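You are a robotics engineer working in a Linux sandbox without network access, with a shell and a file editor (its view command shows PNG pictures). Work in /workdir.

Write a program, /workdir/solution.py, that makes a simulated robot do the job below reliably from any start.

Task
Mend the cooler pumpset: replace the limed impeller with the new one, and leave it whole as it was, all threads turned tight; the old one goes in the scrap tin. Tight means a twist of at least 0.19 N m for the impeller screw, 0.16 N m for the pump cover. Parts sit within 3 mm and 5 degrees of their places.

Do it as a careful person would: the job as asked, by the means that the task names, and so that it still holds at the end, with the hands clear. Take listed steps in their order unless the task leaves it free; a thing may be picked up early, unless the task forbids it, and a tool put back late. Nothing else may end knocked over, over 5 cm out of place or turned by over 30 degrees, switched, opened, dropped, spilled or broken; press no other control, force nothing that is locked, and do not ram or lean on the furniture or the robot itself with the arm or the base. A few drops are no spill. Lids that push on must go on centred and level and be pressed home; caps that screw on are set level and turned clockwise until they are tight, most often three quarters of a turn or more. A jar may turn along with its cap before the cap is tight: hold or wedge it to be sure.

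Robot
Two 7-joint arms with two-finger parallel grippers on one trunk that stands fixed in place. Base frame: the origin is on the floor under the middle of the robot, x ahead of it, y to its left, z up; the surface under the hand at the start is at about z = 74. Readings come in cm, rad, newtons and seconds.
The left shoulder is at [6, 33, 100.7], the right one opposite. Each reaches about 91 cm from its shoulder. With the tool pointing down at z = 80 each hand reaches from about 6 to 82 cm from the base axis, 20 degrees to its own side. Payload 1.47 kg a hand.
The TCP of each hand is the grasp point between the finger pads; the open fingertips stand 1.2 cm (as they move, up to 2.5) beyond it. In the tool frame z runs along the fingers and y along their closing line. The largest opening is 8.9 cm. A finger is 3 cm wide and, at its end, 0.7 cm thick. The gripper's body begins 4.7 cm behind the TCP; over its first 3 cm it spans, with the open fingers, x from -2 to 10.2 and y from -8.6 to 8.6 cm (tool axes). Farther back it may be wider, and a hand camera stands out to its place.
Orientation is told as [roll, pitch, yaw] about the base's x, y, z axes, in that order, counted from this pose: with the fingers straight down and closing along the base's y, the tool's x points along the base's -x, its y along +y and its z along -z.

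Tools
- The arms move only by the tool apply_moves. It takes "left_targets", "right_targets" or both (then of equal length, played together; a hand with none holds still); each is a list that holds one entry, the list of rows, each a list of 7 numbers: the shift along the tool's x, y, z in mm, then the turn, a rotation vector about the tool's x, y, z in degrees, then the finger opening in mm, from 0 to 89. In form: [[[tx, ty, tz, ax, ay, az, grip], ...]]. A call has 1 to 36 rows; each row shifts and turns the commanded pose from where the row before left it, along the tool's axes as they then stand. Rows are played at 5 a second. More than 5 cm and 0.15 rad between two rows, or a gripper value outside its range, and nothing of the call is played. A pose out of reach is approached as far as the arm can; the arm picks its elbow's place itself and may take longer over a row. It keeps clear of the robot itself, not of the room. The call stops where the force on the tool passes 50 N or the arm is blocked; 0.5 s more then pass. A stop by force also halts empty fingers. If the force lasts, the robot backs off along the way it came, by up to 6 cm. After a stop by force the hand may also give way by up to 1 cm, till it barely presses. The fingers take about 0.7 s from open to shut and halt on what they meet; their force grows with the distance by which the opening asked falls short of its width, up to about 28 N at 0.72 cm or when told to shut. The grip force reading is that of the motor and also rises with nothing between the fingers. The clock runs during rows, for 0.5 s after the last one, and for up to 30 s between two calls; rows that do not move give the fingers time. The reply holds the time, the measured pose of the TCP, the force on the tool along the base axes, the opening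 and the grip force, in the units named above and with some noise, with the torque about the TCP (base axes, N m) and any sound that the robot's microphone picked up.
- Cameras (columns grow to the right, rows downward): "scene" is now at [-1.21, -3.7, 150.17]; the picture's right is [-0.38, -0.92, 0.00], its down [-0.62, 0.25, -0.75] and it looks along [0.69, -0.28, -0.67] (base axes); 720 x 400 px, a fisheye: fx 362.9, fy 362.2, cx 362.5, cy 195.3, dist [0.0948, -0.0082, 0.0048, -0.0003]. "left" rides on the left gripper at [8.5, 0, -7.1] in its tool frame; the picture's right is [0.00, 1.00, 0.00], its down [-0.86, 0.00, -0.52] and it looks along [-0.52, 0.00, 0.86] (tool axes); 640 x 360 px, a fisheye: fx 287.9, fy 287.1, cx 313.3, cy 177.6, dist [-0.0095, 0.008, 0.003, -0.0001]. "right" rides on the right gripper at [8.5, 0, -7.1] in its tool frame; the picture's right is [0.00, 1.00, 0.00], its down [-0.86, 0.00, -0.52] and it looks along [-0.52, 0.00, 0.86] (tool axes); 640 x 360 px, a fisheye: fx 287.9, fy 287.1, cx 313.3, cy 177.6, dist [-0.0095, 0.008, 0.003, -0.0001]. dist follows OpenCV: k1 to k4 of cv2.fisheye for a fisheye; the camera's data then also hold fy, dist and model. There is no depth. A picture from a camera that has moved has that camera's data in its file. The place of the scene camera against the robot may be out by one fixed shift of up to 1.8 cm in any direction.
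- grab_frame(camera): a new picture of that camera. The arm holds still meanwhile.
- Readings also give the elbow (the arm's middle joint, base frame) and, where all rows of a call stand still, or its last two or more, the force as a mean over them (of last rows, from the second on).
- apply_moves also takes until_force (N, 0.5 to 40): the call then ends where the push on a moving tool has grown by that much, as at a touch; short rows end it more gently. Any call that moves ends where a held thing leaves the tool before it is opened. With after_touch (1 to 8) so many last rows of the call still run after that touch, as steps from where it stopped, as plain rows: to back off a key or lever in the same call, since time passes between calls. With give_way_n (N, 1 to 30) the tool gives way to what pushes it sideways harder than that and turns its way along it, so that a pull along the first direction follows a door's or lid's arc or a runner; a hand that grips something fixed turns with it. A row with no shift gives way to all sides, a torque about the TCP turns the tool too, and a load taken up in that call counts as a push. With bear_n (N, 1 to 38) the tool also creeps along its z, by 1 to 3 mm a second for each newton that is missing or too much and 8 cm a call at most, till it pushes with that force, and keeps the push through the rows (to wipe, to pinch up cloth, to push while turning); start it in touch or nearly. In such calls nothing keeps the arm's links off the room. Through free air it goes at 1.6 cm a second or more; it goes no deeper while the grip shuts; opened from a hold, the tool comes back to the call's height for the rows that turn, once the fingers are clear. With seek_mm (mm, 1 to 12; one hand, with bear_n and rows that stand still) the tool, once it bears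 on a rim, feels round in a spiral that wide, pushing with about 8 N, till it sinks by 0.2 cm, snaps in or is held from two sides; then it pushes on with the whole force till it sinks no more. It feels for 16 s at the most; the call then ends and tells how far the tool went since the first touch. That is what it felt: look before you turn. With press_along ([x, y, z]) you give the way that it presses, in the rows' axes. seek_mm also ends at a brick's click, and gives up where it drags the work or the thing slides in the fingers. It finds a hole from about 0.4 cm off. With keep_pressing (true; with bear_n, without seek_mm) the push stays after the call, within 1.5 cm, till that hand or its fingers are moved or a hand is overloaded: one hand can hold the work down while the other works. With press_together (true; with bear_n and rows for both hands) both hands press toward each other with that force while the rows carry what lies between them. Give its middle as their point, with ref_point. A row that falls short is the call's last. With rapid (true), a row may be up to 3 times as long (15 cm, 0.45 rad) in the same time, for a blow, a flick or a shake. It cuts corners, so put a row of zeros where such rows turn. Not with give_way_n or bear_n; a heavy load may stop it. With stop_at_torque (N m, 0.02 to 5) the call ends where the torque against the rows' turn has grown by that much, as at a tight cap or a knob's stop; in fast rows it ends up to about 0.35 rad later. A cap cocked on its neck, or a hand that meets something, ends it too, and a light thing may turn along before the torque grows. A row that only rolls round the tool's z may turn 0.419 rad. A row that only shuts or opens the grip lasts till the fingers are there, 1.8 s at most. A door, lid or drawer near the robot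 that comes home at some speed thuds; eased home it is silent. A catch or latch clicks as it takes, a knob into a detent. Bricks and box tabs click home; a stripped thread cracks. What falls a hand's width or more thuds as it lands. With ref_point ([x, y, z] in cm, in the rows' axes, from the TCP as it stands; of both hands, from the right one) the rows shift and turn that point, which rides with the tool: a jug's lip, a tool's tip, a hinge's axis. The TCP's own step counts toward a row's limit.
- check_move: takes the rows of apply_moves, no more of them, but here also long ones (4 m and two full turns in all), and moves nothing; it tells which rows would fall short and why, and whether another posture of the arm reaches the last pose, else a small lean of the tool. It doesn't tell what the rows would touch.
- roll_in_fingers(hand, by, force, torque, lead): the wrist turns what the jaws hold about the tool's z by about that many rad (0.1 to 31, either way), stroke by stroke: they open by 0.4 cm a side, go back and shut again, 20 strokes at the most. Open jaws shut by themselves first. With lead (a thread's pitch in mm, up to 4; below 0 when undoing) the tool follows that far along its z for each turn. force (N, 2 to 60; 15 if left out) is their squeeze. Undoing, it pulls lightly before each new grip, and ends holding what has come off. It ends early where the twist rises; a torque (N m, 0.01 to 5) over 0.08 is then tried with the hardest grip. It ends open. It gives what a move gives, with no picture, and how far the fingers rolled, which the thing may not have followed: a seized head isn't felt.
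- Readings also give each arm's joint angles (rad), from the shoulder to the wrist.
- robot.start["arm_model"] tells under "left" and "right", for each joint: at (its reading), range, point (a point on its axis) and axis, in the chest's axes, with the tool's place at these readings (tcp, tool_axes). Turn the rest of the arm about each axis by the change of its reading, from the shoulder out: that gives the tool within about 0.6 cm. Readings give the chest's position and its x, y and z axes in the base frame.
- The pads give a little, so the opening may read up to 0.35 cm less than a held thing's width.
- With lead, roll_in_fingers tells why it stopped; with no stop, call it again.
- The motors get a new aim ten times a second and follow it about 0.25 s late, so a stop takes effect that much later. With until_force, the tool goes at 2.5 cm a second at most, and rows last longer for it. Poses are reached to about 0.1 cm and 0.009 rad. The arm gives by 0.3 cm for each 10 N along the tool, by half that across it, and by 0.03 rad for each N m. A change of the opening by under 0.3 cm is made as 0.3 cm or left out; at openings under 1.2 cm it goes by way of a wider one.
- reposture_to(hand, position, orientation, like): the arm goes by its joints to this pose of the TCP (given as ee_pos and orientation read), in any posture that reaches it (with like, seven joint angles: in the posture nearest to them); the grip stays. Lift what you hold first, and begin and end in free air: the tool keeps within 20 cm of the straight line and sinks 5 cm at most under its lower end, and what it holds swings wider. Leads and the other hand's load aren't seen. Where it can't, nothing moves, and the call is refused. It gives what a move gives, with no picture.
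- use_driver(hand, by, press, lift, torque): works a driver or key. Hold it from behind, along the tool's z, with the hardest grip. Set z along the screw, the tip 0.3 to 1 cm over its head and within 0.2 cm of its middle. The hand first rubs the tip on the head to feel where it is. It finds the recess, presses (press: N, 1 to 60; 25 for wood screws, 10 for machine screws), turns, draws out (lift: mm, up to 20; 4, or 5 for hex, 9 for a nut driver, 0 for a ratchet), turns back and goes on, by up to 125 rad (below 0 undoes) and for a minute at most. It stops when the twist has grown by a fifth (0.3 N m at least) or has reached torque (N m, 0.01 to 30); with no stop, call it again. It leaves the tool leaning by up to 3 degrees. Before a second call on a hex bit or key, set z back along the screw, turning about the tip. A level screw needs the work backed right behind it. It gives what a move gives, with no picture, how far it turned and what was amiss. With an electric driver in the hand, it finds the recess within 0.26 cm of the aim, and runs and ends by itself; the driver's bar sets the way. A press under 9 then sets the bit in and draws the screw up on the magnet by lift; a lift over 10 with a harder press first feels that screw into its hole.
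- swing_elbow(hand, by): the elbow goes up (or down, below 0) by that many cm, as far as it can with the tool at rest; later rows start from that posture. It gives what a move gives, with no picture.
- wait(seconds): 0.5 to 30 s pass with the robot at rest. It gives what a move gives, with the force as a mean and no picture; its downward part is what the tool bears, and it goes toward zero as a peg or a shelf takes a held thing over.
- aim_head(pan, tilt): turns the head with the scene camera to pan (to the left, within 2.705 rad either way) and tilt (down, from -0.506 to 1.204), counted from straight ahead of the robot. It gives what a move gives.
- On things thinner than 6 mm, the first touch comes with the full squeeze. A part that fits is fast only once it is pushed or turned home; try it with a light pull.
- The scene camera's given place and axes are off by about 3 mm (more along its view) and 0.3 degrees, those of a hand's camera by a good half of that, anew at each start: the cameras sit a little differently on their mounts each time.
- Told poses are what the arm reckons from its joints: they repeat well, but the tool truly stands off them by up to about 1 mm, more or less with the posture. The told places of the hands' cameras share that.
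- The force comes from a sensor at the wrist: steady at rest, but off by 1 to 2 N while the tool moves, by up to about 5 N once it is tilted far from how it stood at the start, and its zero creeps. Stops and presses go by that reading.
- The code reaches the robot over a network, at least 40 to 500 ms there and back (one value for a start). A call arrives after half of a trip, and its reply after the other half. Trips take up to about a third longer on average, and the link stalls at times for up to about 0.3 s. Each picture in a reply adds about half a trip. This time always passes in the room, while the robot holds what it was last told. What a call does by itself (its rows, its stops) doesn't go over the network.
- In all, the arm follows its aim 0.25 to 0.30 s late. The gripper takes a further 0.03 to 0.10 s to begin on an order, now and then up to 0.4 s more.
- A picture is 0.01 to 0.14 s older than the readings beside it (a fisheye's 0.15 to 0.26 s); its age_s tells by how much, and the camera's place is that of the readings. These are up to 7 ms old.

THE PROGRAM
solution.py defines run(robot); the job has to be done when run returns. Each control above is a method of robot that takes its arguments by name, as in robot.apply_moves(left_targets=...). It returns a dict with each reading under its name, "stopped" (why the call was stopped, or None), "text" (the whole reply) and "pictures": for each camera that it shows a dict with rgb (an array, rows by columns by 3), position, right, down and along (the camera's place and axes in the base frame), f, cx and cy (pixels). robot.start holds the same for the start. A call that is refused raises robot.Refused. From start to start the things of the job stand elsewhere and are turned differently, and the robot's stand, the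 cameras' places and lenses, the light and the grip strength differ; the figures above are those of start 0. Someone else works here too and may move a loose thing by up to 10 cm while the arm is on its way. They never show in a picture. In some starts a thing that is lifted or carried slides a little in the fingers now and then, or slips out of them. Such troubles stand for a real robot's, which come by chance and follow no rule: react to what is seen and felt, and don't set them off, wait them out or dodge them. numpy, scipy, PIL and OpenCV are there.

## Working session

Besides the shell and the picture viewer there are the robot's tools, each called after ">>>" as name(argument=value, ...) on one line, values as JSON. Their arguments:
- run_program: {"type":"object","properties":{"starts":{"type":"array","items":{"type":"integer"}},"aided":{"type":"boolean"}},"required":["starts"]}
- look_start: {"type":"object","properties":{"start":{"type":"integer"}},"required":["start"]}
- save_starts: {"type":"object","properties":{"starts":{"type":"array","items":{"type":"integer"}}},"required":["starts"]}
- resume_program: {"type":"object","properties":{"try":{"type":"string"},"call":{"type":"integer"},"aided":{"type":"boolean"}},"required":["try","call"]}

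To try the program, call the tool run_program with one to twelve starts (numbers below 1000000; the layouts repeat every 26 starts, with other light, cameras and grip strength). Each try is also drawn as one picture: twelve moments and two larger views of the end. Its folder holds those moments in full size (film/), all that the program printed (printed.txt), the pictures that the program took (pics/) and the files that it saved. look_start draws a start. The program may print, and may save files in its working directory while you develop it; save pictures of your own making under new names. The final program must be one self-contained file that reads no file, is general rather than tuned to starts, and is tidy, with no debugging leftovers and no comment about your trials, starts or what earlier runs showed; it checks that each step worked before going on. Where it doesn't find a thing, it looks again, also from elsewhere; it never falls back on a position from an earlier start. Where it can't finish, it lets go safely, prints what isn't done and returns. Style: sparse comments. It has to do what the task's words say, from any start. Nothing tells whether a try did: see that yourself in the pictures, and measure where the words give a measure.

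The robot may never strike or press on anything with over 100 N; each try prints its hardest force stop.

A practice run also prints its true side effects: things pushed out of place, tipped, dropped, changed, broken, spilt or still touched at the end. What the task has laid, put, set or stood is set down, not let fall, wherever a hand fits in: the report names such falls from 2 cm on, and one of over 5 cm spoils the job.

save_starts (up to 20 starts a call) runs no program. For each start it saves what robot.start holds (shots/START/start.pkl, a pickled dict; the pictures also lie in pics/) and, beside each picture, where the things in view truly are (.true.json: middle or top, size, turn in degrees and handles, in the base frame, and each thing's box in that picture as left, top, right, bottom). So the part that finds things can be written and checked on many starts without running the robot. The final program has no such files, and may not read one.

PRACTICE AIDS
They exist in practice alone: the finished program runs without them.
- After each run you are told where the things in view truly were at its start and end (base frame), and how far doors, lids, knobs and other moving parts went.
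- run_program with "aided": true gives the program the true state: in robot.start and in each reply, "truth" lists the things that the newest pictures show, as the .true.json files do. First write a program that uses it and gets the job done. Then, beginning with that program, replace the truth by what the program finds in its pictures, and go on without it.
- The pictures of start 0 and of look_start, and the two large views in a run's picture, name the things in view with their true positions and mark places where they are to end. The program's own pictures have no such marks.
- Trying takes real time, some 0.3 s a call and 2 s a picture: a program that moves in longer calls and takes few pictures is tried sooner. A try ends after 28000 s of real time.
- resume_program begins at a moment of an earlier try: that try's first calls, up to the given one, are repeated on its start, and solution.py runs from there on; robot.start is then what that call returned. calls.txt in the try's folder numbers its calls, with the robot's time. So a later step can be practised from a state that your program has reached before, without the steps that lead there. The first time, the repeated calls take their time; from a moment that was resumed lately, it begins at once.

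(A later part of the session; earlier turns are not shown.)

```bash
cd /workdir && sed -n 560,1100p solution.py
```

```text
        self.check_load()
        if 'out of reach' in reply['text'] or reply['stopped'] and not options and not empty:
            self.resync()
            raise self.held_up(f'the {self.name} arm did not get where it should')
        return bool(reply['stopped'])

    def follow(self, lost):
        """Draws the reckoned aim toward the readings, which scatter about it by the joints' friction."""
        pose = self.pose
        pushed = np.linalg.norm(self.read('force')) > 2.0
        if lost or np.linalg.norm(pose.p - self.aim.p) > (4.0 if pushed else 0.6):
            self.resync()
        elif not pushed and abs(pose.yaw - self.aim.yaw) < 2.0:
            self.readings += 1
            self.aim = self.aim.toward(pose, max(1 / self.readings, 0.15))

    def check_load(self):
        if self.load and self.width < 0.4 * self.load.part.width:
            part, self.load = self.load.part, None
            raise part.lose(np.append(self.pose.p[:2], TABLE + 2), f'the {part.name} slipped out of the fingers')

    def holds(self, width):
        return abs(self.width - width) < 0.25

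    def release(self, *moves):
        self.go(min(self.width + 1.6, 8.9), *moves, step=2.0)

    def lower(self, goal, force=3.0, step=0.15, past=0.0, short=0.2):
        """Goes down till it is at the goal or meets something; returns how far above the goal it ended."""
        for _ in range(4):
            before = self.z
            met = self.go(goal.raised(-past), step=step, until_force=force)
            pressed = np.linalg.norm(self.read('force')) > force + 3.0
            if not met or pressed or self.z < goal.p[2] + short or self.z > before - 0.06:
                break
            step = min(step, 0.2)
        return self.z - goal.p[2]

    @property
    def twisted(self):
        joints = self.read('joint angles')
        return abs(joints[0]) > 2.2 or abs(joints[2]) > 1.6

    def unwind(self, pose):
        """Goes to the pose by the joints, with the elbow in the arm's upright plane."""
        bearing, out = self.bearing(pose.p), (apart(pose.p, self.shoulder) - 47) / 17
        like = [np.radians(-self.side * bearing), 0.8 * out, 0, 1.7 - 0.7 * out, 0, 1.4,
                np.radians(self.side * (pose.yaw - bearing) - 180)]
        orientation = Rotation.from_matrix(pose.axes * [-1, 1, -1]).as_euler('xyz')
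        self.link.call('reposture_to', hand=self.name, position=pose.p.tolist(),
                       orientation=orientation.tolist(), like=[float(v) for v in like])
        self.resync()

    def view(self, hidden=()):
        fingers = map(self.pose.to_base, finger_hulls(self.width))
        return View(self.link.picture(self.name), [*fingers, *hidden])


class Bench:
    """Where things are, and how the hands get about between them."""

    def __init__(self, robot):
        self.link = Link(robot)
        self.arms = self.left, self.right = Arm(self.link, 'left'), Arm(self.link, 'right')
        self.parts = make_parts()
        self.strainer, self.cover, self.old, self.new, self.screw, self.driver, self.tin = self.parts
        self.pump = self.holster = self.worker = None
        self.flats = 0.0
        self.overviews, self.records, self.finds = 0, [], []

    def seat(self, part):
        return self.pump + part.seat * UP

    @property
    def turn(self):
        """How the pump's board is turned, by where the screwdriver's block stands."""
        return np.exp(1j * np.angle(complex(*(self.holster - self.pump)[:2]) / (4 - 27j)))

    def obstacles(self, but=None):
        """Upright boxes with round corners, as rows of x, y, half length, half width, radius, bottom and top."""
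        pump = [(0, 0, 0, 4.2, 0, 8.3), (0, 0, 0, 3.8, 0, 13.5), (0, 0, 0, 3.2, 0, 14.7), (0, 0, 0, 2.5, 0, 18.2)]
        spout, board = (-5.2j, 0, 1.0, 0.8, 10.5, 12.5), (0, 5.5, 8.5, 0, 0, 1.8)
        block, card = (4 - 24j, 2.0, 5.0, 0, 0, 5.0), (30 + 24j, 0, 16.0, 7.0, 0, 27.0)
        origin, turn, things = complex(*self.pump[:2]), self.turn, []
        for at, *size in [*pump, spout, board, block, card]:
            things.append(((origin + turn * at).real, (origin + turn * at).imag, *size))
        things += [(*wall[:2], 0, 0, 1.8, 0, self.tin.height) for wall in self.tin.at + 6.2 * circle(12)]
        for part in (part for part in self.parts if part not in (but, self.tin)):
            if part.state == 'fitted':
                things.append((*self.pump[:2], 0, 0, part.radius, 0, part.seat + part.height))
            elif part.state == 'laid':
                things.append((*part.at[:2], 0, 0, part.radius, 0, part.at[2] + part.height - TABLE))
            elif part.state == 'lost':
                if part.at is None or apart(part.at, self.pump) < 8:
                    things.append((*self.pump[:2], 0, 0, part.radius, 0, 18.0 + part.height))
                if part.at is not None:
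                    things.append((*part.at[:2], 0, 0, 1.2 * part.radius, 0, part.at[2] + part.radius - TABLE))
        return np.array(things) + [0, 0, 0, 0, 0, TABLE, TABLE]

    def level_gaps(self, points, things):
        away = (points[..., None, :2] - things[:, :2]) @ [1, 1j] / self.turn
        return beyond_corner(abs(away.real) - things[:, 2], abs(away.imag) - things[:, 3]) - things[:, 4]

    def gaps(self, spots, but=None):
        return self.level_gaps(spots, self.obstacles(but)).min(-1)

    def ground(self, spots, below, but):
        """The height of the highest top under each spot, of those below the given height."""
        things = self.obstacles(but)
        return np.where((self.level_gaps(spots, things) < 0) & (things[:, 6] < below), things[:, 6], TABLE).max(-1)

    def clearance(self, points, but=None):
        things, z = self.obstacles(but), points[..., 2:]
        return beyond_corner(self.level_gaps(points, things), np.maximum(things[:, 5] - z, z - things[:, 6])).min(-1)

    def room(self, pose, opening, but=None, shifts=np.zeros(3)):
        """The least gap between the hand and anything else, there and on the way down; the bench stops no finger."""
        balls = hand_balls(opening)
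        shifts = np.reshape(shifts, (-1, 3))
        shifts = np.vstack([shifts, *(shifts[[0, -1]] + height * UP for height in (3, 6, 9))])
        centres = pose.to_base(balls[:, :3]) + shifts[:, None]
        gaps = self.clearance(centres, but)
        gaps[:, 8:] = np.minimum(gaps[:, 8:], centres[:, 8:, 2] - TABLE)
        return float((gaps - balls[:, 3]).min())

    def clear_height(self, arm, pose, things):
        """The least height of the TCP, at this place and attitude, that keeps hand and load well clear."""
        balls = hand_balls(max(arm.opening, arm.width))
        if arm.load:
            balls = np.vstack([balls, arm.load.balls()])
        centres, wide = pose.to_base(balls[:, :3]), balls[:, 3:]
        tops = np.where(self.level_gaps(centres, things) < wide + 2.8, things[:, 6] + 2.8, TABLE + 4.5).max(1)
        return pose.p[2] + float(np.max(tops + wide[:, 0] - centres[:, 2]))

    def free_spot(self, arms, gap=9.0, alone=False):
        """A place on the bench that these arms reach well; what one arm alone needs goes to that arm's side."""
        spots = grid(((25 + gap, 66), (-50, 50)), 2.0, TABLE)
        reaches = [np.linalg.norm(spots[:, :2] - arm.shoulder[:2], axis=1) for arm in arms]
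        cost = (np.linalg.norm(spots - self.pump, axis=1) + 25 * np.maximum(gap - self.gaps(spots), 0)
                + sum(20 * np.maximum(reach - 72 + gap, 0) + 6 * np.maximum(50 - reach, 0) for reach in reaches)
                + alone * np.maximum(16 - arms[0].side * spots[:, 1], 0))
        return spots[np.argmin(cost)]

    def travel(self, arm, goal, step=4.0):
        """Goes to the goal with the other arm out of the way."""
        self.park(self.left if arm is self.right else self.right)
        self.cross(arm, goal, step)

    def route(self, arm, start, goal, bulge):
        """The cost and the poses of a way that bends aside by so much; a load stays as low as it can."""
        count = int(max((apart(start.p, goal.p) + abs(bulge)) / 3.0, np.linalg.norm(goal.tilt - start.tilt) / 7)) + 2
        first, last = start.yaw, goal.yaw
        if min(apart(start.p, arm.shoulder), apart(goal.p, arm.shoulder)) < 54 or bulge:
            # Near its highest yaw the arm swings its elbow out, and would twist round close by the shoulder.
            first, last = (min(pose.yaw, arm.yaws(pose.p)[1] - 60) for pose in (start, goal))
        if start.p[2] < goal.p[2]:
            first = np.clip(first, last - 7 * count, last + 7 * count)
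        else:
            last = np.clip(last, first - 7 * count, first + 7 * count)
        legs = [(start.yaw, first, 0, 0), (first, last, 0, 1), (last, goal.yaw, 1, 1)]
        marks = [np.linspace((a, begin), (b, end), count if begin < end else int(np.ceil(abs(b - a) / 23)), False)
                 for a, b, begin, end in legs]
        aside, poses = bulge * np.cross(UP, unit((goal.p - start.p) * [1, 1, 0])), []
        for yaw, share in np.vstack([*marks, (goal.yaw, 1)]):
            pose = start.toward(goal, share)
            poses.append(Pose(pose.p + aside * 4 * share * (1 - share), yaw, pose.tilt))
        places, things = np.array([pose.p for pose in poses]), self.obstacles()
        wanted = np.minimum(places[:, 2], min(start.p[2], goal.p[2]) if arm.load else np.inf)
        wanted = np.maximum(wanted, [self.clear_height(arm, pose, things) for pose in poses])
        way = np.append(0, np.cumsum(np.linalg.norm(np.diff(places[:, :2], axis=0), axis=1)))
        heights = np.max(wanted - 2.5 * np.maximum(abs(way - way[:, None]) - 2.0, 0), 1)
        poses = [pose.raised(z - pose.p[2]) for pose, z in zip(poses, heights)]
        climb = abs(np.diff([start.p[2], *heights, goal.p[2]])).sum()
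        awkward = [max(arm.strain(pose), 46 - apart(pose.p, arm.shoulder), 36 - pose.p[0]) for pose in poses]
        aloft = np.diff(way) @ (heights[1:] - heights.min()) * bool(arm.load)
        return way[-1] + climb + 0.2 * aloft + 2 * sum(awkward), poses

    def cross(self, arm, goal, step=4.0):
        """Goes over or round whatever lies in the way."""
        arm.parked = False
        if not arm.load and (arm.twisted or arm.read('joint angles')[1] < -0.5 and arm.z > 105):
            if arm.z < 104:
                arm.go(arm.within_reach(arm.aim.raised(104 - arm.z)))
            arm.unwind(self.parking(arm))
        routes = [self.route(arm, arm.aim, goal, bulge) for bulge in (0, 6, -6, 12, -12, 18, -18)]
        poses = min(routes, key=lambda route: route[0])[1]
        if poses[0].p[2] > arm.aim.p[2] + 1:
            poses.insert(0, poses[0])
        if poses[-1].p[2] > goal.p[2] + 1:
            poses += [poses[-1], goal.raised(1.0)]
        arm.go(*map(arm.within_reach, [*poses, goal]), None, step=step)

    def parking(self, arm):
        p = np.array([55.0, 54.0 * arm.side, 102.0])
        return Pose(p, np.mean(arm.yaws(p)))

    def park(self, arm):
        if not arm.parked:
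            pose = self.parking(arm)
            low, high = arm.yaws(pose.p)
            self.cross(arm, replace(pose, yaw=np.clip(arm.aim.yaw, low + 30, high - 60)))
            arm.parked = True

    def overview(self):
        """Three views of the bench with both hands drawn back, each time from a little elsewhere."""
        for arm in self.arms:
            if self.holster is not None and arm.z < 108:
                self.park(arm)
        x, y, pan = [(36, 36, 0.0), (42, 40, -0.3), (42, 30, 0.3)][self.overviews % 3]
        self.overviews += 1
        for arm in self.arms:
            p = np.array([x, y * arm.side, 111.0])
            arm.unwind(Pose(p, arm.bearing(p) + 30 * arm.side, np.array([-12.0 * arm.side, -12, 0])))
            arm.parked = False
        self.link.call('aim_head', pan=pan, tilt=0.9)
        return [View(self.link.picture('scene')), self.left.view(), self.right.view()]

    def watch(self):
        """Four views of the pump's surroundings, always from the same places."""
        views = {}
        for arm in sorted(self.arms, key=lambda one: one.parked):
            for yaw in (205 * arm.side, 285 * arm.side):
                arm.opening = 8.9
                self.travel(arm, arm.within_reach(Pose(self.pump + 27 * UP - 8 * heading(yaw), yaw)))
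                views[yaw] = arm.view()
        return [views[yaw] for yaw in sorted(views)]

    def laid_hulls(self):
        return [part.hull(part.at) for part in self.parts if part.state == 'laid' and part is not self.tin]

    def fittings(self):
        """Hulls of the bright bolts and brackets on the pump's board."""
        places = self.turn * np.array([4.5 + 7.5j, 4.5 - 7.5j, -4.5 + 7.5j, -4.5 - 7.5j, 5.2j, -5.2j])
        return [self.pump + (at.real, at.imag, 2.0) + 0.7 * circle(8) for at in places]

    def record(self):
        """Pictures to compare with, should the screw or the limed impeller fall: neither has a telling colour."""
        self.records = self.records or [(view, self.laid_hulls()) for view in self.watch()]

    def changes(self):
        known = self.laid_hulls() + [self.cover.hull(self.seat(self.cover))]
        return [view.subtract(earlier, known + hulls) for view, (earlier, hulls) in zip(self.watch(), self.records)]

    def viewpoints(self, arm, part, close):
        """Poses that put the part in the middle of the hand's picture: cost, line of sight and pose."""
        camera, ray = np.array([8.5, 0, -7.1]), np.array([-0.42, 0, 0.91] if close else [-0.57, 0, 0.82])
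        first, outward = arm.yaws(part.at)[0] - 10, heading(arm.bearing(part.at) - 90)
        for spin, distance, lean in product(range(0, 280, 20), range(12 if close else 21, 42, 3), (0, 15, 30, 45)):
            pose = Pose(part.at, first + spin, lean * outward).placing(camera + distance * ray, part.at)
            low, high = arm.yaws(pose.p)
            if low - 15 < pose.yaw < high - 45 and arm.stretch(pose) <= arm.REACH:
                sight = pose.axes @ ray
                hidden = self.clearance(part.at - np.outer(np.arange(2, distance), sight), part).min() < 0.3
                fingers = pose.to_base(hand_balls(arm.opening)[:8, :3])[:, 2].min() - TABLE + 0.2
                room = min(self.room(pose, arm.opening, self.screw), fingers)
                yield distance + lean / 8 + 20 * hidden + 15 * max(2.5 - room, 0) + 2 * arm.strain(pose), sight, pose

    def look_round(self, part, close=False):
        """Three near views of the place where a part is thought to be, from different sides."""
        arm = min(self.arms, key=lambda one: abs(apart(one.shoulder, part.at) - 55) + 8 * one.parked
                  - one.side * part.at[1] / 2)
        arm.opening = 1.2 if close else 8.9
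        options, poses = list(self.viewpoints(arm, part, close)), []
        for _ in range(3 * bool(options)):
            _, taken, pose = min(options, key=lambda option: option[0])
            options = [(cost + 40 * max(0.7 - np.linalg.norm(sight - taken), 0), sight, other)
< truncated lines 267-285 >
...area, step, TABLE, TABLE + 4 + part.radius),
                                cube(around(self.pump, 7), step, TABLE + 5, TABLE + 20 + part.height),
                                cube(around(self.holster, 4), step, TABLE + 5, TABLE + 11)])
        return points[np.hypot(points[:, 0] - 6, abs(points[:, 1]) - 33) < 84]

    def looks(self, part):
        """Ever wider views in which to seek a part: the views, how many should show it, and the circle they cover."""
        last, faint = part.at, part in (self.old, self.screw) and bool(self.records)
        compare_first = faint and (last is None or self.gaps(last, part) < 10)
        if compare_first:
            yield self.changes(), 2, self.pump, 40
        if last is not None:
            part.at = np.append(last[:2], max(last[2], self.ground(last, np.inf, part)))
            yield self.look_round(part), 3, last, 16
        if not compare_first:
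            yield self.changes() if faint else self.watch(), 2, self.pump, 40
        for _ in range(3):
            views = self.overview()
            yield views, 2, self.pump, 80
            yield views[:1], 1, self.pump, 80

    def find(self, part):
        """Foot and axis of a lost part. Each likely place is checked from close by."""
        points = self.hiding_places(part)
        for views, count, centre, radius in self.looks(part):
            compared = views[0].compared
            for _ in range(3):
                likely = points[within(points, centre, radius)]
                if part is self.screw and not compared:
                    likely = likely[self.gaps(likely, part) > 1.5]
                foot, axis, score = part.locate(views, likely, count)
                if score < part.least * (0.6 if radius > 40 else 1.0):
                    break
                part.at = lead = foot + part.middle * axis
                if part is self.screw:
                    self.finds.append(lead)
                    foot, axis, score = part.attitude(self.look_round(part, close=True))
                elif part is not self.old or not compared or self.gaps(lead, part) > 4:
                    foot, axis, score = part.locate(self.look_round(part), points[within(points, lead, 8)], 3)
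                if score >= part.least:
                    part.at = foot + part.middle * axis
                    return foot, axis
                points = points[np.linalg.norm(points - lead, axis=1) > 1.5 + part.radius]
        self.finds, part.at = [], None
        raise Trouble(f'the {part.name} is not to be found')

    def sight(self, arm, part):
        """Looks at an upright part from close by; returns whether it is still about where it was thought to be."""
        view = arm.view()
        at, score = part.fit([view], around(part.at, 12.0), part.at[2])
        if score < min(part.least, 0.4):
            raise part.lose(part.at if part is self.tin else None, f'the {part.name} is not where it was')
        moved, part.at = apart(at, part.at), at
        if part is self.driver:
            rim, turn = np.multiply.outer([1.65, 1.75, 1.85, 1.95], circle(72)), circle(72) @ [1, 1j, 0]
            yellow = view.sample(view.mask('yellow'), at + 8.6 * UP + rim).mean(0)
            self.flats += (np.degrees(np.angle(-yellow @ turn ** 4)) / 4 - 5 - self.flats + 45) % 90 - 45
        return moved < 2.5


class Handling(Bench):
    """Picking things up, putting them down, and getting back what has fallen."""
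    PITCHES = (-70, 35)

    def plan_grip(self, arm, part, turn):
        """The cost and pose of the best grip from above; with a turn, the hand is upright and can turn so far."""
        low, high = arm.yaws(part.at)
        yaws = np.arange(low - 15, high - turn - 44, 15)
        if part is self.driver:
            yaws = [low - 15 + (self.flats - turn - low + 15) % 180]
        options = []
        for pitch in [0] if turn else [0, 8, -8, 16, -16, 24, -24, 32, -32]:
            for yaw in yaws:
                poses = [pitched(yaw + some, pitch).placing(2.5 * UP, part.at + (part.grip - 2.5) * UP)
                         for some in np.arange(0, turn + 1, 45)]
                if arm.stretch(poses[0]) <= arm.SAFE_REACH:
                    room = min(self.room(pose, part.width + 2.0, part) for pose in poses)
                    cost = abs(pitch) / 16 + 2 * max(2.5 - room, 0) + abs(yaw + turn - high + 60) / 600
                    if room > -0.3:
                        options.append((cost + arm.misgiving(poses[0]) / 4, poses[0]))
        return min(options, key=lambda option: option[0], default=(np.inf, None))

    def shut(self, arm, part, *moves):
        arm.go(*moves, 0.0)
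        if not arm.holds(part.width):
            arm.release()
            raise part.lose(arm.pose.beyond(part.grip - part.middle), f'the fingers missed the {part.name}')

    def rock(self, arm):
        """Rocks a gripped part in its hole; returns the middle between the places where it holds the hand back."""
        start, ends = replace(arm.aim, p=arm.pose.p), []
        for side in (0.5, -0.5):
            arm.go(replace(start, p=start.p + side * start.axes[:, 1]), None)
            ends.append(arm.pose.p)
        arm.go(start)
        return np.mean(ends, 0)

    def centre(self, arm, part, pose):
        """Grips twice, a quarter turn apart, which centres a loose part in the hand and the hand on a fast one."""
        moves = []
        for turn in (90, 0):
            self.shut(arm, part, *moves)
            closing, middle = pose.axes[:, 1], self.rock(arm) if part is self.driver else arm.pose.p
            pose = replace(pose, p=pose.p + closing * ((middle - pose.p) @ closing), yaw=pose.yaw + turn)
            moves = [part.width + 1.4, replace(arm.aim, yaw=pose.yaw), pose, None]
        if part is self.driver:
            self.shut(arm, part, *moves)
        return pose

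    def hold(self, arm, part, pose):
        arm.load, part.state = Load(part, pose, pose.beyond(2.5) - (part.grip - 2.5) * UP), 'held'

    def take(self, arm, part, centred=True):
        for _ in range(4):
            pose = self.plan_grip(arm, part, 90 * centred)[1]
            if pose is None:
                raise Trouble(f'there is no room to grip the {part.name}')
            arm.opening = part.width + 2.2
            self.travel(arm, pose.raised(max(6.0, 10.0 - part.grip)))
            before = part.at
            if self.sight(arm, part):
                break
        else:
            raise Trouble(f'the {part.name} does not stay in its place')
        pose = replace(pose, p=pose.p + part.at - before)
        if part is self.driver:
            pose.yaw += (self.flats - pose.yaw + 45) % 90 - 45
        arm.go(pose.raised(part.height - part.grip + 3.5), step=2.0)
        if arm.lower(pose, force=5.0, step=0.5) > 0.4:
            raise part.lose(part.at + part.middle * UP, f'the fingers met something above the {part.name}')
        if centred:
            pose = self.centre(arm, part, pose)
        else:
            self.shut(arm, part)
        self.hold(arm, part, pose)

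    def grips_across(self, part, foot, axis):
        """Ways to grip a fallen part round its body, with their cost; those that can turn it upright are cheap."""
        middle, depth = foot + part.middle * axis, part.middle * axis[2] + part.sink(axis[2]) - 0.15
        pitches = range(self.PITCHES[0], 31, 5)
        if part is self.screw:
            pitches, depth = range(self.PITCHES[0], 1, 5), min(depth, 0.55)
        for arm, skew, pitch in product(self.arms, range(0, 360, 30 if part.height < 4 else 180), pitches):
            # The lowest corner of the fingers goes down to whatever the part lies on.
            level, steep = abs(heading(pitch)[:2]) + 1e-6
            inward = min(0.45 if part is self.screw else 1.5, 0.5 * depth / steep)
            offset = np.array([(1.5 - inward) * (1 if pitch > 0 else -1), 0,
                               tip_reach(2 * part.radius) - min(2.0, (depth - inward * steep) / level)])
            low, high = arm.yaws(middle)
            yaw = low - 15 + (np.degrees(np.arctan2(axis[1], axis[0])) + skew - low + 15) % 360
            pose = pitched(yaw, pitch).placing(offset, middle)
            if yaw > high + 15 or arm.stretch(pose.raised(2.0)) > arm.SAFE_REACH:
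                continue
            load, room = Load(part, pose, foot, axis), self.room(pose, 2 * part.radius + 2.0, part)
            cost = self.tilt_left(load) / 15
            if not self.rights(arm, load):
                # A screw that is laid down with its head too low falls back onto it.
                cost = 5 + cost / 2 + 5 * load.skew + 4 * (part is self.screw and self.tilt_left(load) > 78)
            if room > -0.1:
                cost += 4 * max(1.5 - room, 0) + arm.strain(pose) / 2 + abs(pitch) / 40 + 0.5 * arm.parked
                yield cost, arm, pose

    def come_over(self, arm, pose, part, least, step=4.0):
        """Goes to above the pose, and no lower than where the hand still has plenty of room."""
        heights, opening = least + np.arange(0, 22, 2), max(arm.opening, arm.width * bool(arm.load))
        height = next((one for one in heights if self.room(pose.raised(one), opening, part) > 2.5), heights[-1])
        self.travel(arm, pose.raised(height), step)

    def come_down(self, arm, pose, part, least):
        """Goes down beside a fallen part by feel; returns how far above the pose it ends."""
        self.come_over(arm, pose, part, least)
        return arm.lower(pose, force=3.0, step=0.3, short=0.4 * part.radius)

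    def shoves(self, part, foot, axis):
        """Ways to push a part into the open with the shut fingertips: cost, arm, first pose and stroke."""
        body, middle = part.hull(foot, axis), foot + part.middle * axis
        floor, top = max(body[:, 2].min(), self.ground(middle, middle[2], part)), body[:, 2].max()
        snug = min(self.clearance(body, part).min(), 0.0) - 0.3
        tilts = np.vstack([np.zeros(3), 14 * circle(6), 27 * circle(8), 40 * circle(8)])
        for way, length, aside, rise in product(circle(16), (3, 7, 12), (0, 0.9, -0.9), (0.9, 2.5)):
            behind = np.max((middle - body) @ way) + 1.3 + 0.35 * (top - floor - rise)
            tip = np.append(middle[:2], floor + rise) - behind * way + aside * np.cross(UP, way)
            lane, end = np.linspace(0, (length + 1) * way, 6), middle + length * way
            if (tip[2] > top - 0.4 or self.clearance(body + lane[:, None], part).min() < snug
                    or self.clearance(tip + lane + UP, part).min() < 1.0):
                continue
            gain = min(self.gaps(end, part), 8) + min(apart(end, self.pump), 16) / 4 - abs(end[0] - 54) / 6 - length / 8
            across = np.degrees(np.arctan2(way[1], way[0])) + 90
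            for arm, half_turn, tilt in product(self.arms, (0, 180), tilts):
                low, high = arm.yaws(tip)
                pose = Pose(tip, low + (across + half_turn - low) % 360, tilt).placing(tip_reach(0) * UP, tip)
                ends = [pose.raised(2.0), replace(pose, p=pose.p + lane[-1]).raised(2.0)]
                if pose.yaw < high and max(map(arm.stretch, ends)) <= arm.SAFE_REACH:
                    room = self.room(pose, 0.0, part, lane)
                    if room > 0.2:
                        cost = 4 * max(1.2 - room, 0) + np.linalg.norm(tilt) / 25 + abs(aside) + rise / 2
                        yield cost + max(map(arm.strain, ends)) + 0.5 * arm.parked - gain, arm, pose, lane[-1]

    def shove(self, part, foot, axis):
        """Pushes a part out of a tight place, or moves a neighbour away; returns whether there was a way to."""
        part.state, part.at = 'lost', foot + part.middle * axis
        cost, arm, pose, stroke = min(self.shoves(part, foot, axis), key=lambda way: way[0], default=[np.inf] * 4)
        for other in (self.strainer, self.cover, self.old, self.new):
            if cost > -2 and other.state == 'laid' and apart(other.at, part.at) < other.radius + part.radius + 5:
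                if min(self.plan_grip(one, other, 0)[0] for one in self.arms) < 6:
                    self.shift(other)
                    return True
        if np.isinf(cost):
            return False
        arm.opening = 0.0
        if self.come_down(arm, pose, part, part.hull(foot, axis)[:, 2].max() - pose.p[2] + 5.0) < 0.5:
            start = arm.aim.raised(max(arm.z - pose.p[2], 0))
            arm.go(replace(start, p=start.p + stroke), step=0.5, until_force=8)
            part.at = part.at + (arm.aim.p - start.p) * [1, 1, 0] - unit(stroke)
            arm.go(arm.aim.toward(start, min(0.4 / (apart(arm.aim.p, start.p) + 1e-9), 1)))
        arm.mishaps.append(pose)
        arm.go(arm.within_reach(arm.aim.raised(7.0)), step=1.0)
        return True

    def take_across(self, arm, pose, part, foot, axis):
        arm.opening = min(2 * part.radius + 2.0, 8.9)
        gap = self.come_down(arm, pose, part, part.radius + 3.5)
        if gap > 0.6 * part.radius:
            raise arm.held_up(f'the fingers met something above the fallen {part.name}')
        arm.go(arm.aim.raised(0.15 * (gap > 0.1)), 0.0)
        if not 1.0 < arm.width / part.radius < 2.4:
            arm.release()
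            raise arm.held_up(f'the fingers missed the fallen {part.name}')
        arm.load, part.at = Load(part, replace(pose, p=arm.pose.p), foot, axis), None

    def tilt_left(self, load):
        return abs(load.slant + np.clip(-load.slant, *self.PITCHES))

    def hole(self, part):
        """Where a part that cannot stand by itself is kept: in its block, or in the limed impeller's bore."""
        if part is self.screw:
            return self.old.at + (part.seat - self.old.seat) * UP
        return self.holster if part is self.driver else None

    def rights(self, arm, load):
        """Whether the hand can lean so far that the part goes into its hole, or comes upright when it is let go."""
        part, hole = load.part, self.hole(load.part)
        if load.skew > 0.2 or hole is not None and apart(hole, arm.shoulder) > 76:
            return False
        bears = {self.driver: 3, self.screw: 15}.get(part, 0.7 * np.degrees(np.arctan2(part.radius, part.middle)))
        return self.tilt_left(load) < bears

    def plan_put(self, arm, spot, upright=True):
        """The pose that stands the load on the spot, or lays it so that a leaning hand can come at it."""
        part, slant = arm.load.part, arm.load.slant
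        pitch = np.clip(np.sign(slant) * (0 if upright else 60 if part is self.screw else 90) - slant, *self.PITCHES)
        foot = spot + part.sink(np.cos(np.radians(slant + pitch))) * UP * (abs(slant + pitch) > 1)
        low, high = arm.yaws(spot)
        yaws = np.clip(arm.load.yaw + np.arange(-360, 361, 15), low - 15, high - 45)
        if part is self.driver and not upright:
            # It has to lie so that the right wrist can turn to it.
            yaws = yaws[np.cos(np.radians(yaws + 180 * (slant < 0) - self.right.bearing(spot))) < 0.3]
```

```bash
cd /workdir && sed -n 1100,1611p solution.py
```

```text
            yaws = yaws[np.cos(np.radians(yaws + 180 * (slant < 0) - self.right.bearing(spot))) < 0.3]

        def cost(yaw, lean):
            pose = pitched(yaw, lean).placing(arm.load.foot, foot)
            room = self.room(pose, arm.width + 1.6, part)
            return (2 * max(2.5 - room, 0) + 20 * max(-room, 0) * (lean == pitch) + abs(yaw - arm.load.yaw) / 300
                    + abs(lean) / 60 * (arm.strain(pose) + max(abs(arm.stretch(pose.raised(3.0)) - 53) - 8, 0))
                    + arm.misgiving(pose) / 4)

        leans = [pitch] if upright else [pitch, pitch, *self.PITCHES]
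        yaw = min(yaws, key=lambda one: sum(cost(one, lean) for lean in leans))
        return pitched(yaw, pitch).placing(arm.load.foot, foot)

    def let_go(self, arm, spot):
        part = arm.load.part
        part.turned += arm.aim.yaw - arm.load.yaw
        if part.state == 'held':
            part.state, part.at = 'laid', spot
        else:
            part.at = arm.aim.beyond(1.0)
        arm.release(arm.within_reach(arm.aim.raised(max(part.height - part.grip + 4.0, 3.0))))

    def put(self, arm, spot, upright=True):
        part = arm.load.part
        pose = arm.within_reach(self.plan_put(arm, spot, upright))
        self.come_over(arm, pose, part, 3.0, step=3.0)
        arm.lower(pose, force=2.5, step=0.3, past=1.5, short=0.5)
        self.let_go(arm, spot)

    def sink(self, arm, goal, force):
        """Pushes the load on down its hole, stirring it where it catches; returns how high it stays."""
        part = arm.load.part
        for stir in (0.12, 0.2, 0.28, 0) if part is self.driver else (0,):
            gap = arm.lower(goal, force=1.5 * force, step=0.15, past=0.5, short=0.3 * part.entry)
            if gap < 0.3 * part.entry or not stir:
                return gap
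            ring = [replace(arm.aim, p=arm.aim.p + shift) for shift in stir * circle(16)]
            arm.go(*ring, ring[0], arm.aim, bear_n=force, press_along=(-UP @ goal.axes).tolist())
            goal = arm.aim.raised(goal.p[2] - arm.z)

    def put_in_hole(self, arm, foot):
        """Slides the load down a hole, feeling about for it if need be; returns whether it went in."""
        part = arm.load.part
        pose, force = self.plan_put(arm, foot), max(1.3 * part.entry, 2.5)
        self.travel(arm, pose.raised(part.entry + 2.0), step=3.0)
        rings, rim = (0, 1, 0, 2, 3) if part is self.driver else (0, 1), part.entry - 0.5
        for count, shift in enumerate(np.vstack([0.35 * ring * circle(max(6 * ring, 1)) for ring in rings])):
            trial, over = replace(pose, p=pose.p + shift), max(arm.z - pose.p[2], part.entry, rim) + 0.5
            if count:
                arm.go(arm.aim.raised(pose.p[2] + over - arm.aim.p[2]), trial.raised(over))
            gap = arm.lower(trial, force=force, step=0.15, short=0.3 * part.entry)
            if part is self.driver and gap > 0.3 * part.entry:
                rim = max(rim, gap)
                if abs(arm.load.slant) < 1 and not count:
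                    arm.go(None, None, None, bear_n=5, seek_mm=5)
                    gap = arm.z - pose.p[2]
                    trial = arm.aim.raised(-gap)
            if gap < rim - 0.15 and self.sink(arm, trial, force) < 0.7 * part.entry:
                self.let_go(arm, foot)
                if part is self.screw:
                    part.state, part.at = 'riding', foot
                return True
        return False

    def put_away(self, arm):
        part = arm.load.part
        upright = self.rights(arm, arm.load)
        if part in (self.driver, self.screw):
            if upright and self.put_in_hole(arm, self.hole(part)):
                return
            part.state, part.at, upright = 'lost', None, False
        if part is self.driver and arm is self.left:
            spot = self.free_spot(self.arms, gap=14.0)
        elif part.state == 'lost':
            spot = self.free_spot([arm], gap=15.0)
        elif part in (self.strainer, self.cover) and arm is self.worker:
            spot = self.free_spot([arm], alone=True)
        else:
            spot = self.free_spot([arm, self.worker] + [self.left] * (part is self.old))
        self.put(arm, spot, upright)

    def shift(self, part):
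        """Moves an upright part to where there is room round it."""
        arm = min(self.arms, key=lambda one: self.plan_grip(one, part, 0)[0] + (one is not self.worker))
        if self.plan_grip(arm, part, 0)[0] > 8 and self.shove(part, part.at, UP):
            self.retrieve(part)
        else:
            part.state = 'laid'
            self.take(arm, part, centred=False)
            self.put_away(arm)

    def recover(self, part):
        """Takes a lost part one move nearer to standing in a known place."""
        if part is self.tin:
            at, score = part.fit(self.overview(), BENCH, TABLE)
            if score > 0.3:
                part.state, part.at = 'laid', at
            return
        foot, axis = self.find(part)
        off_seat = np.linalg.norm(foot + part.height / 2 * (axis - UP) - self.seat(part))
        if part is self.driver and axis[2] > 0.95 and apart(foot, self.holster) < 2:
            proud = foot[2] - self.holster[2]
            part.state, part.at = 'laid', self.holster + proud * (proud > 1.5) * UP
        elif part.seat and abs(axis[2]) > 0.9 and off_seat < 1.3:
            part.state = 'fitted'
        elif part is self.old and self.screw.state == 'fitted' and self.tin.contains(foot + part.middle * axis):
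            part.state, part.at = 'laid', np.append((foot + part.middle * axis)[:2], TABLE + 0.4)
        elif axis[2] < 0.99 or part in (self.driver, self.screw):
            grips = self.grips_across(part, foot, axis)
            cost, arm, pose = min(grips, key=lambda grip: grip[0], default=(np.inf, None, None))
            if cost > 17 and self.shove(part, foot, axis):
                return
            if pose is None:
                raise Trouble(f'there is no room to get at the {part.name}')
            self.take_across(arm, pose, part, foot, axis)
            self.put_away(arm)
        else:
            part.state, part.at = 'laid', foot + part.middle * (axis - UP)
            if part.at[2] < TABLE + 0.8:
                part.at[2] = TABLE
            else:
                self.shift(part)

    def retrieve(self, part):
        for _ in range(5):
            if part.state == 'lost':
                self.recover(part)
        if part.state == 'lost':
            raise Trouble(f'the {part.name} does not come upright')

    def empty_hands(self):
        for arm in self.arms:
            if arm.load and arm.load.part.state != 'fitted':
                self.put_away(arm)
            elif arm.opening == 0 and arm.width > 0.3:
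                arm.release()

    def clear_up(self):
        self.empty_hands()
        for part in self.parts:
            if part is not self.screw:
                self.retrieve(part)


class Job(Handling):
    """The steps of the repair. Each may leave a part in the hand, and each can be begun again after trouble."""

    def over_seat(self, part, height=0.0, below_top_yaw=0.0):
        yaw = self.worker.yaws(self.pump)[1] - below_top_yaw
        return Pose(self.seat(part) + (part.grip + height) * UP, yaw)

    def hover(self, part, below_top_yaw):
        self.worker.opening = part.width + 1.6
        self.travel(self.worker, self.over_seat(part, part.height - part.grip + 4.4, below_top_yaw))

    def feel_top(self, part):
        """How far the part stands proud of its seat, felt with the shut fingertips."""
        arm = self.worker
        pose = Pose(self.seat(part) + (part.height + 2.44) * UP, arm.aim.yaw)
        arm.go(pose.raised(1.0), None, 0.0, step=2.0)
        proud = arm.lower(pose, force=2.0, step=0.12, past=0.8, short=part.rest + 0.2)
        arm.go(pose.raised(proud + 0.6))
        if not -0.35 < proud < part.rest + 0.3:
            raise part.lose(self.seat(part) + part.middle * UP, f'the {part.name} does not sit on the pump')
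        return proud

    def pinch(self, arm, pose):
        """Sets the fingertips down on the screw's flange and shuts them on its low head."""
        gap = arm.lower(pose, force=2.0, step=0.08, past=0.35, short=0.3)
        if arm.go(arm.aim.raised(-0.05), 0.0, empty=True):
            arm.go(0.0)
        return gap

    def regrip(self, part, height, below_top_yaw):
        """Takes a new hold of a part on the pump; returns how high it stands."""
        arm, pose = self.worker, self.over_seat(part, height, below_top_yaw)
        if part is self.screw:
            lifted = replace(arm.aim, p=pose.p + 0.3 * UP)
            arm.go(1.35, lifted, replace(lifted, yaw=pose.yaw), None)
            height += self.pinch(arm, pose)
            return height
        moves = [part.width + 1.2, replace(arm.aim, yaw=pose.yaw)]
        if arm.z > pose.p[2] + 0.6:
            arm.go(*moves)
            moves = []
            if arm.lower(pose, force=5.0, step=0.5) > 0.4:
                raise part.lose(self.seat(part) + part.middle * UP, f'the fingers met something above the {part.name}')
        self.shut(arm, part, *moves, pose, None)
        return height

    def stroke(self, part, angle, **options):
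        """Turns the gripped part along its thread, clockwise if the angle is positive."""
        arm, start = self.worker, self.worker.aim
        goal = replace(start.raised(-part.thread * angle / 360), yaw=start.yaw - angle)
        stopped = arm.go(goal, empty=True, **options)
        return start.yaw - arm.pose.yaw, stopped

    def is_free(self, part):
        """Whether the gripped part follows a light pull."""
        arm = self.worker
        if not arm.holds(part.width):
            return False
        arm.go(arm.aim.raised(0.22), None, None, empty=True)
        if arm.read('force')[2] < -2.2 or not arm.holds(part.width):
            return False
        return not arm.go(arm.aim.raised(0.3), step=0.1, until_force=2.5) and arm.holds(part.width)

    def unscrew(self, part):
        """Turns the part back with the fingers; returns whether it came free."""
        self.hover(part, 300)
        height = max(self.feel_top(part), 0)
        for count in range(12):
            height = self.regrip(part, height, 300)
            if count >= 3 and height < 0.15:
                break
            turned = -self.stroke(part, -300)[0] * self.worker.holds(part.width)
            height = min(height + turned / 360 * part.thread, part.rest)
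            if height > 0.8 * part.rest and self.is_free(part):
                return True
        return False

    def lift_off(self, part, force):
        arm = self.worker
        self.hold(arm, part, arm.aim)
        clear = arm.within_reach(self.over_seat(part, part.entry + 0.2, arm.yaws(self.pump)[1] - arm.aim.yaw))
        if all(arm.go(clear, step=0.3, until_force=force) for _ in range(3)):
            part.state = 'fitted'
            raise Trouble(f'the {part.name} does not come off')
        self.put_away(arm)

    def insert(self, part):
        """Lowers the held part onto the pump, as far as it goes by itself."""
        arm, pose = self.worker, self.over_seat(part, part.rest)
        if part is self.strainer:
            # It goes back turned as it came off.
            pose.yaw -= min((pose.yaw - arm.load.yaw + part.turned + 15) % 360 - 15, 300)
        self.travel(arm, pose.raised(part.entry - part.rest + 1.5), step=3.0)
        gap = arm.lower(pose, force=2.5, step=0.08 * part.entry, past=0.9)
        if gap > 0.2 * part.entry:
            arm.go(None, None, None, bear_n=5, seek_mm=4)
            gap = arm.z - pose.p[2]
        if gap > 0.3 * part.entry:
            raise part.lose(None, f'the {part.name} does not go into its place')
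        part.state = 'fitted'

    def set_on(self, part):
        """Ends with the part resting on the pump and the fingers round it."""
        if part.state == 'fitted':
            self.hover(part, 0)
            self.regrip(part, part.rest, 0)
            return
        if self.plan_grip(self.worker, part, 90)[0] > 3.2:
            self.shift(part)
        self.take(self.worker, part)
        self.insert(part)

    def drive(self, angle, **options):
        """Works the screwdriver on the screw; returns whether it turned so far or, with a torque, came tight."""
        arm, part = self.right, self.driver
        self.take(arm, part)
        if arm.width > 3.27:
            self.flats += 90
            self.let_go(arm, self.holster)
            self.take(arm, part)
        self.holster = np.append(arm.aim.p[:2], self.holster[2])
        arm.go(arm.within_reach(arm.aim.raised(part.entry + 0.7)), step=1.0)
        recess = self.seat(self.screw) + (self.screw.height - 0.2) * UP
        for short in (0.0, 0.15, 0.0, 0.25):
            aim = recess - short * heading(arm.bearing(recess))
            pose = arm.within_reach(Pose(aim + part.grip * UP, arm.yaws(aim)[1]), 63.3)
            over = [pose.placing((part.grip + height) * UP, aim) for height in (3.4, 0.85)]
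            self.travel(arm, over[0], step=3.0)
            early = arm.lower(over[1], force=3.0, step=0.4, short=0.15)
            if early > 1.0:
                raise Trouble('the screwdriver has slid in the fingers')
            arm.go(pose.placing((part.grip + 0.85 + (early + 0.6) * (early > 0.15)) * UP, aim), None, None)
            reply = self.link.call('use_driver', hand=arm.name, by=np.radians(angle), press=10, lift=4, **options)
            arm.resync()
            arm.check_load()
            why = reply['stopped'] or ''
            if apart(arm.pose.beyond(part.grip), recess) < 0.45:
                if 'twist' in why or 'torque' in why if options else not why:
                    return True
        return False

    def survey(self):
        views = self.overview()
        wanted = {self.strainer: self.strainer.seat, self.driver: 0.76, self.new: 0.0, self.tin: 0.0}
        for part, height in wanted.items():
            at, score = part.fit(views, BENCH, TABLE + height)
            if score > 0.3:
                part.at = at
        for part in wanted:
            if part.at is None:
                raise Trouble(f'the {part.name} is not to be seen')
        self.pump = self.strainer.at - self.strainer.seat * UP
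        self.holster = self.driver.at
        self.worker = self.left if self.pump[1] > 2.0 else self.right

    def locate_pump(self):
        arm, part = self.worker, self.strainer
        part.at, arm.opening = self.seat(part), part.width + 2.6
        self.travel(arm, self.over_seat(part, 3.5, 90))
        self.sight(arm, part)
        self.pump = part.at - part.seat * UP
        self.pump[2] += self.feel_top(part)
        for _ in range(3):
            pose = self.over_seat(part, 0, 90)
            arm.go(part.width + 2.0, replace(arm.aim, yaw=pose.yaw))
            if arm.lower(pose, force=5.0, step=0.5) > 0.4:
                raise Trouble('the fingers met something above the strainer')
            self.pump[:2] = self.centre(arm, part, pose).p[:2]
            if apart(self.pump, pose.p) < 0.2:
                break

    def remove_strainer(self):
        if self.strainer.state == 'fitted':
            if apart(self.worker.aim.p, self.pump) > 0.5 or self.worker.opening == 0:
                self.hover(self.strainer, 0)
            self.regrip(self.strainer, 0, 0)
            self.lift_off(self.strainer, 40)

    def remove_cover(self):
        if self.cover.state == 'fitted':
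            if not self.unscrew(self.cover):
                raise Trouble('the cover does not come undone')
            self.lift_off(self.cover, 10)

    def loosen_screw(self):
        if not self.drive(-140):
            raise Trouble('the screwdriver does not turn the screw')

    def remove_impeller(self):
        """The screw is undone with the fingers, and then rides off loose in the impeller's bore."""
        arm, part = self.worker, self.old
        if part.state != 'fitted':
            return
        self.record()
        if self.screw.state == 'lost':
            self.hover(part, 0)
        elif self.unscrew(self.screw):
            resting = replace(self.over_seat(self.screw, self.screw.rest), yaw=arm.aim.yaw)
            arm.lower(resting, force=2.0, step=0.08, past=0.1)
        else:
            arm.release()
            self.loosen_screw()
            raise Trouble('the screw was still too tight for the fingers')
        self.regrip(part, 0, 0)
        self.screw.state, self.screw.at = 'riding', None
        self.lift_off(part, 10)

    def fit_impeller(self):
        self.set_on(self.new)
        self.worker.release()
        if self.feel_top(self.new) > 0.15:
            raise self.new.lose(self.seat(self.new), 'the new impeller stands proud')

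    def pick_screw(self):
        arm, part = self.worker, self.screw
        if self.plan_grip(arm, self.old, 90)[0] > 3.2:
            self.shift(self.old)
        for _ in range(4):
            pose, stood = self.plan_grip(arm, self.old, 90)[1], self.old.at
            if pose is None:
                raise Trouble('the screw is out of reach')
            arm.opening = 2.2
            self.travel(arm, pose.raised(6.0))
            if self.sight(arm, self.old):
                break
        if apart(stood, self.old.at) < 0.3:
            self.old.at = stood
        pose = replace(pose, p=self.hole(part) + part.grip * UP)
        arm.go(pose.raised(1.5), step=2.0)
        arm.lower(pose.raised(0.15), force=3.0, step=0.3)
        pose.yaw += 90
        arm.go(0.9, 2.2, replace(arm.aim, yaw=pose.yaw), 0.9, 1.28, pose.raised(0.25), None)
        self.pinch(arm, pose)
        if arm.width < 0.3:
            raise part.lose(part.at, 'the screw is no longer in the limed impeller')
        if not arm.holds(part.width):
            raise Trouble('the fingers missed the screw')
        self.hold(arm, part, pose)

    def fit_screw(self):
        arm, part = self.worker, self.screw
        if part.state == 'lost':
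            seen = self.old.fit(self.look_round(self.old), around(self.old.at, 12.0), TABLE)[0]
            self.old.at = seen if apart(seen, self.old.at) > 0.5 else self.old.at
            self.retrieve(part)
        if part.state == 'fitted':
            self.hover(part, 0)
            height = self.regrip(part, max(self.feel_top(part), 0), 0)
        else:
            self.pick_screw()
            try:
                arm.go(arm.aim.raised(1.8), step=0.5)
                self.insert(part)
            except Trouble:
                # A screw that slips over a bore is felt for there first.
                for state, place in (('riding', self.old.at), ('fitted', self.pump)):
                    if not arm.load and apart(part.at, place) < 4.0:
                        part.state = state
                raise
            arm.go(arm.aim.raised(-0.05))
            arm.load, height = None, part.rest
        for _ in range(10):
            turned, stopped = self.stroke(part, 300, stop_at_torque=0.08)
            height = max(height - part.thread * turned / 360, 0)
            if stopped and height < 0.1:
                break
            height = self.regrip(part, height, 0)
        arm.release()
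        if self.feel_top(part) > 0.15:
            raise Trouble('the screw has not run in')

    def tighten_screw(self):
        if not self.drive(720, torque=0.38):
            raise Trouble('the screw did not come tight')

    def is_tight(self, part, twist):
        """Turns the gripped part on in small steps; returns whether it resists with this twist, read at rest."""
        for _ in range(12):
            self.stroke(part, 1.0)
            if self.worker.read('torque')[2] > twist:
                return True
        return False

    def fit_cover(self):
        part = self.cover
        self.set_on(part)
        done = 0.0
        for _ in range(8):
            angle, pace = (217, 23.5) if done < 600 else (140, 4.0)
            turned, stopped = self.stroke(part, angle, roll=pace, stop_at_torque=0.28)
            done += turned
            tight = stopped and self.is_tight(part, 0.26)
            if tight:
                break
            self.regrip(part, max(part.rest - part.thread * done / 360, 0), 0)
        self.worker.release()
        if self.feel_top(part) > 0.12 or not tight:
            self.remove_cover()
            raise Trouble('the cover did not run down tight')

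    def fit_strainer(self):
        arm, part = self.worker, self.strainer
        self.set_on(part)
        arm.go(arm.aim.raised(-3.4), step=0.15, until_force=36)
        arm.resync()
        if self.is_free(part):
            raise Trouble('the strainer has not snapped on')
        arm.release()
        if self.feel_top(part) > 0.12:
            raise Trouble('the strainer stands proud')

    def scrap_old(self):
        part = self.old
        arm = min(self.arms, key=lambda one: apart(one.shoulder, self.tin.at))
        if not self.tin.contains(part.at):
            if self.plan_grip(arm, part, 0)[0] > 3.2:
                self.shift(part)
            self.take(arm, part, centred=False)
            for _ in range(4):
                self.travel(arm, self.plan_put(arm, self.tin.at).raised(9.0), step=3.0)
                if self.sight(arm, self.tin):
                    break
            self.put(arm, self.tin.at + 0.4 * UP)
        self.travel(arm, Pose(part.at + 13 * UP, np.clip(arm.aim.yaw, *arm.yaws(part.at))))
        self.sight(arm, self.tin)
        self.sight(arm, part)
        if not self.tin.contains(part.at):
            raise Trouble('the limed impeller is not in the tin')

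    def stand_back(self):
        self.empty_hands()
        for arm in self.arms:
            self.park(arm)

    def attempt(self, step):
        """Does a step, getting back whatever has fallen before each new try; returns whether it was done."""
        for _ in range(12):
            try:
                self.clear_up()
                step()
            except Trouble as trouble:
                print(f'Trouble: {trouble}.')
            else:
                self.left.mishaps, self.right.mishaps = [], []
                return True
        return False

    def give_up(self):
        if self.holster is None:
            return
        for _ in range(3):
            with suppress(Trouble):
                self.stand_back()
                return


def run(robot):
    job = Job(robot)
    steps = [job.survey, job.locate_pump, job.remove_strainer, job.remove_cover, job.loosen_screw,
             job.remove_impeller, job.fit_impeller, job.fit_screw, job.tighten_screw, job.fit_cover,
             job.fit_strainer, job.scrap_old, job.stand_back]
    while steps and job.attempt(steps[0]):
        del steps[0]
    if steps:
        job.give_up()
        print('Not done:', ', '.join(step.__name__.replace('_', ' ') for step in steps))
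    else:
        print('The pumpset is mended, and the limed impeller is in the scrap tin.')
```

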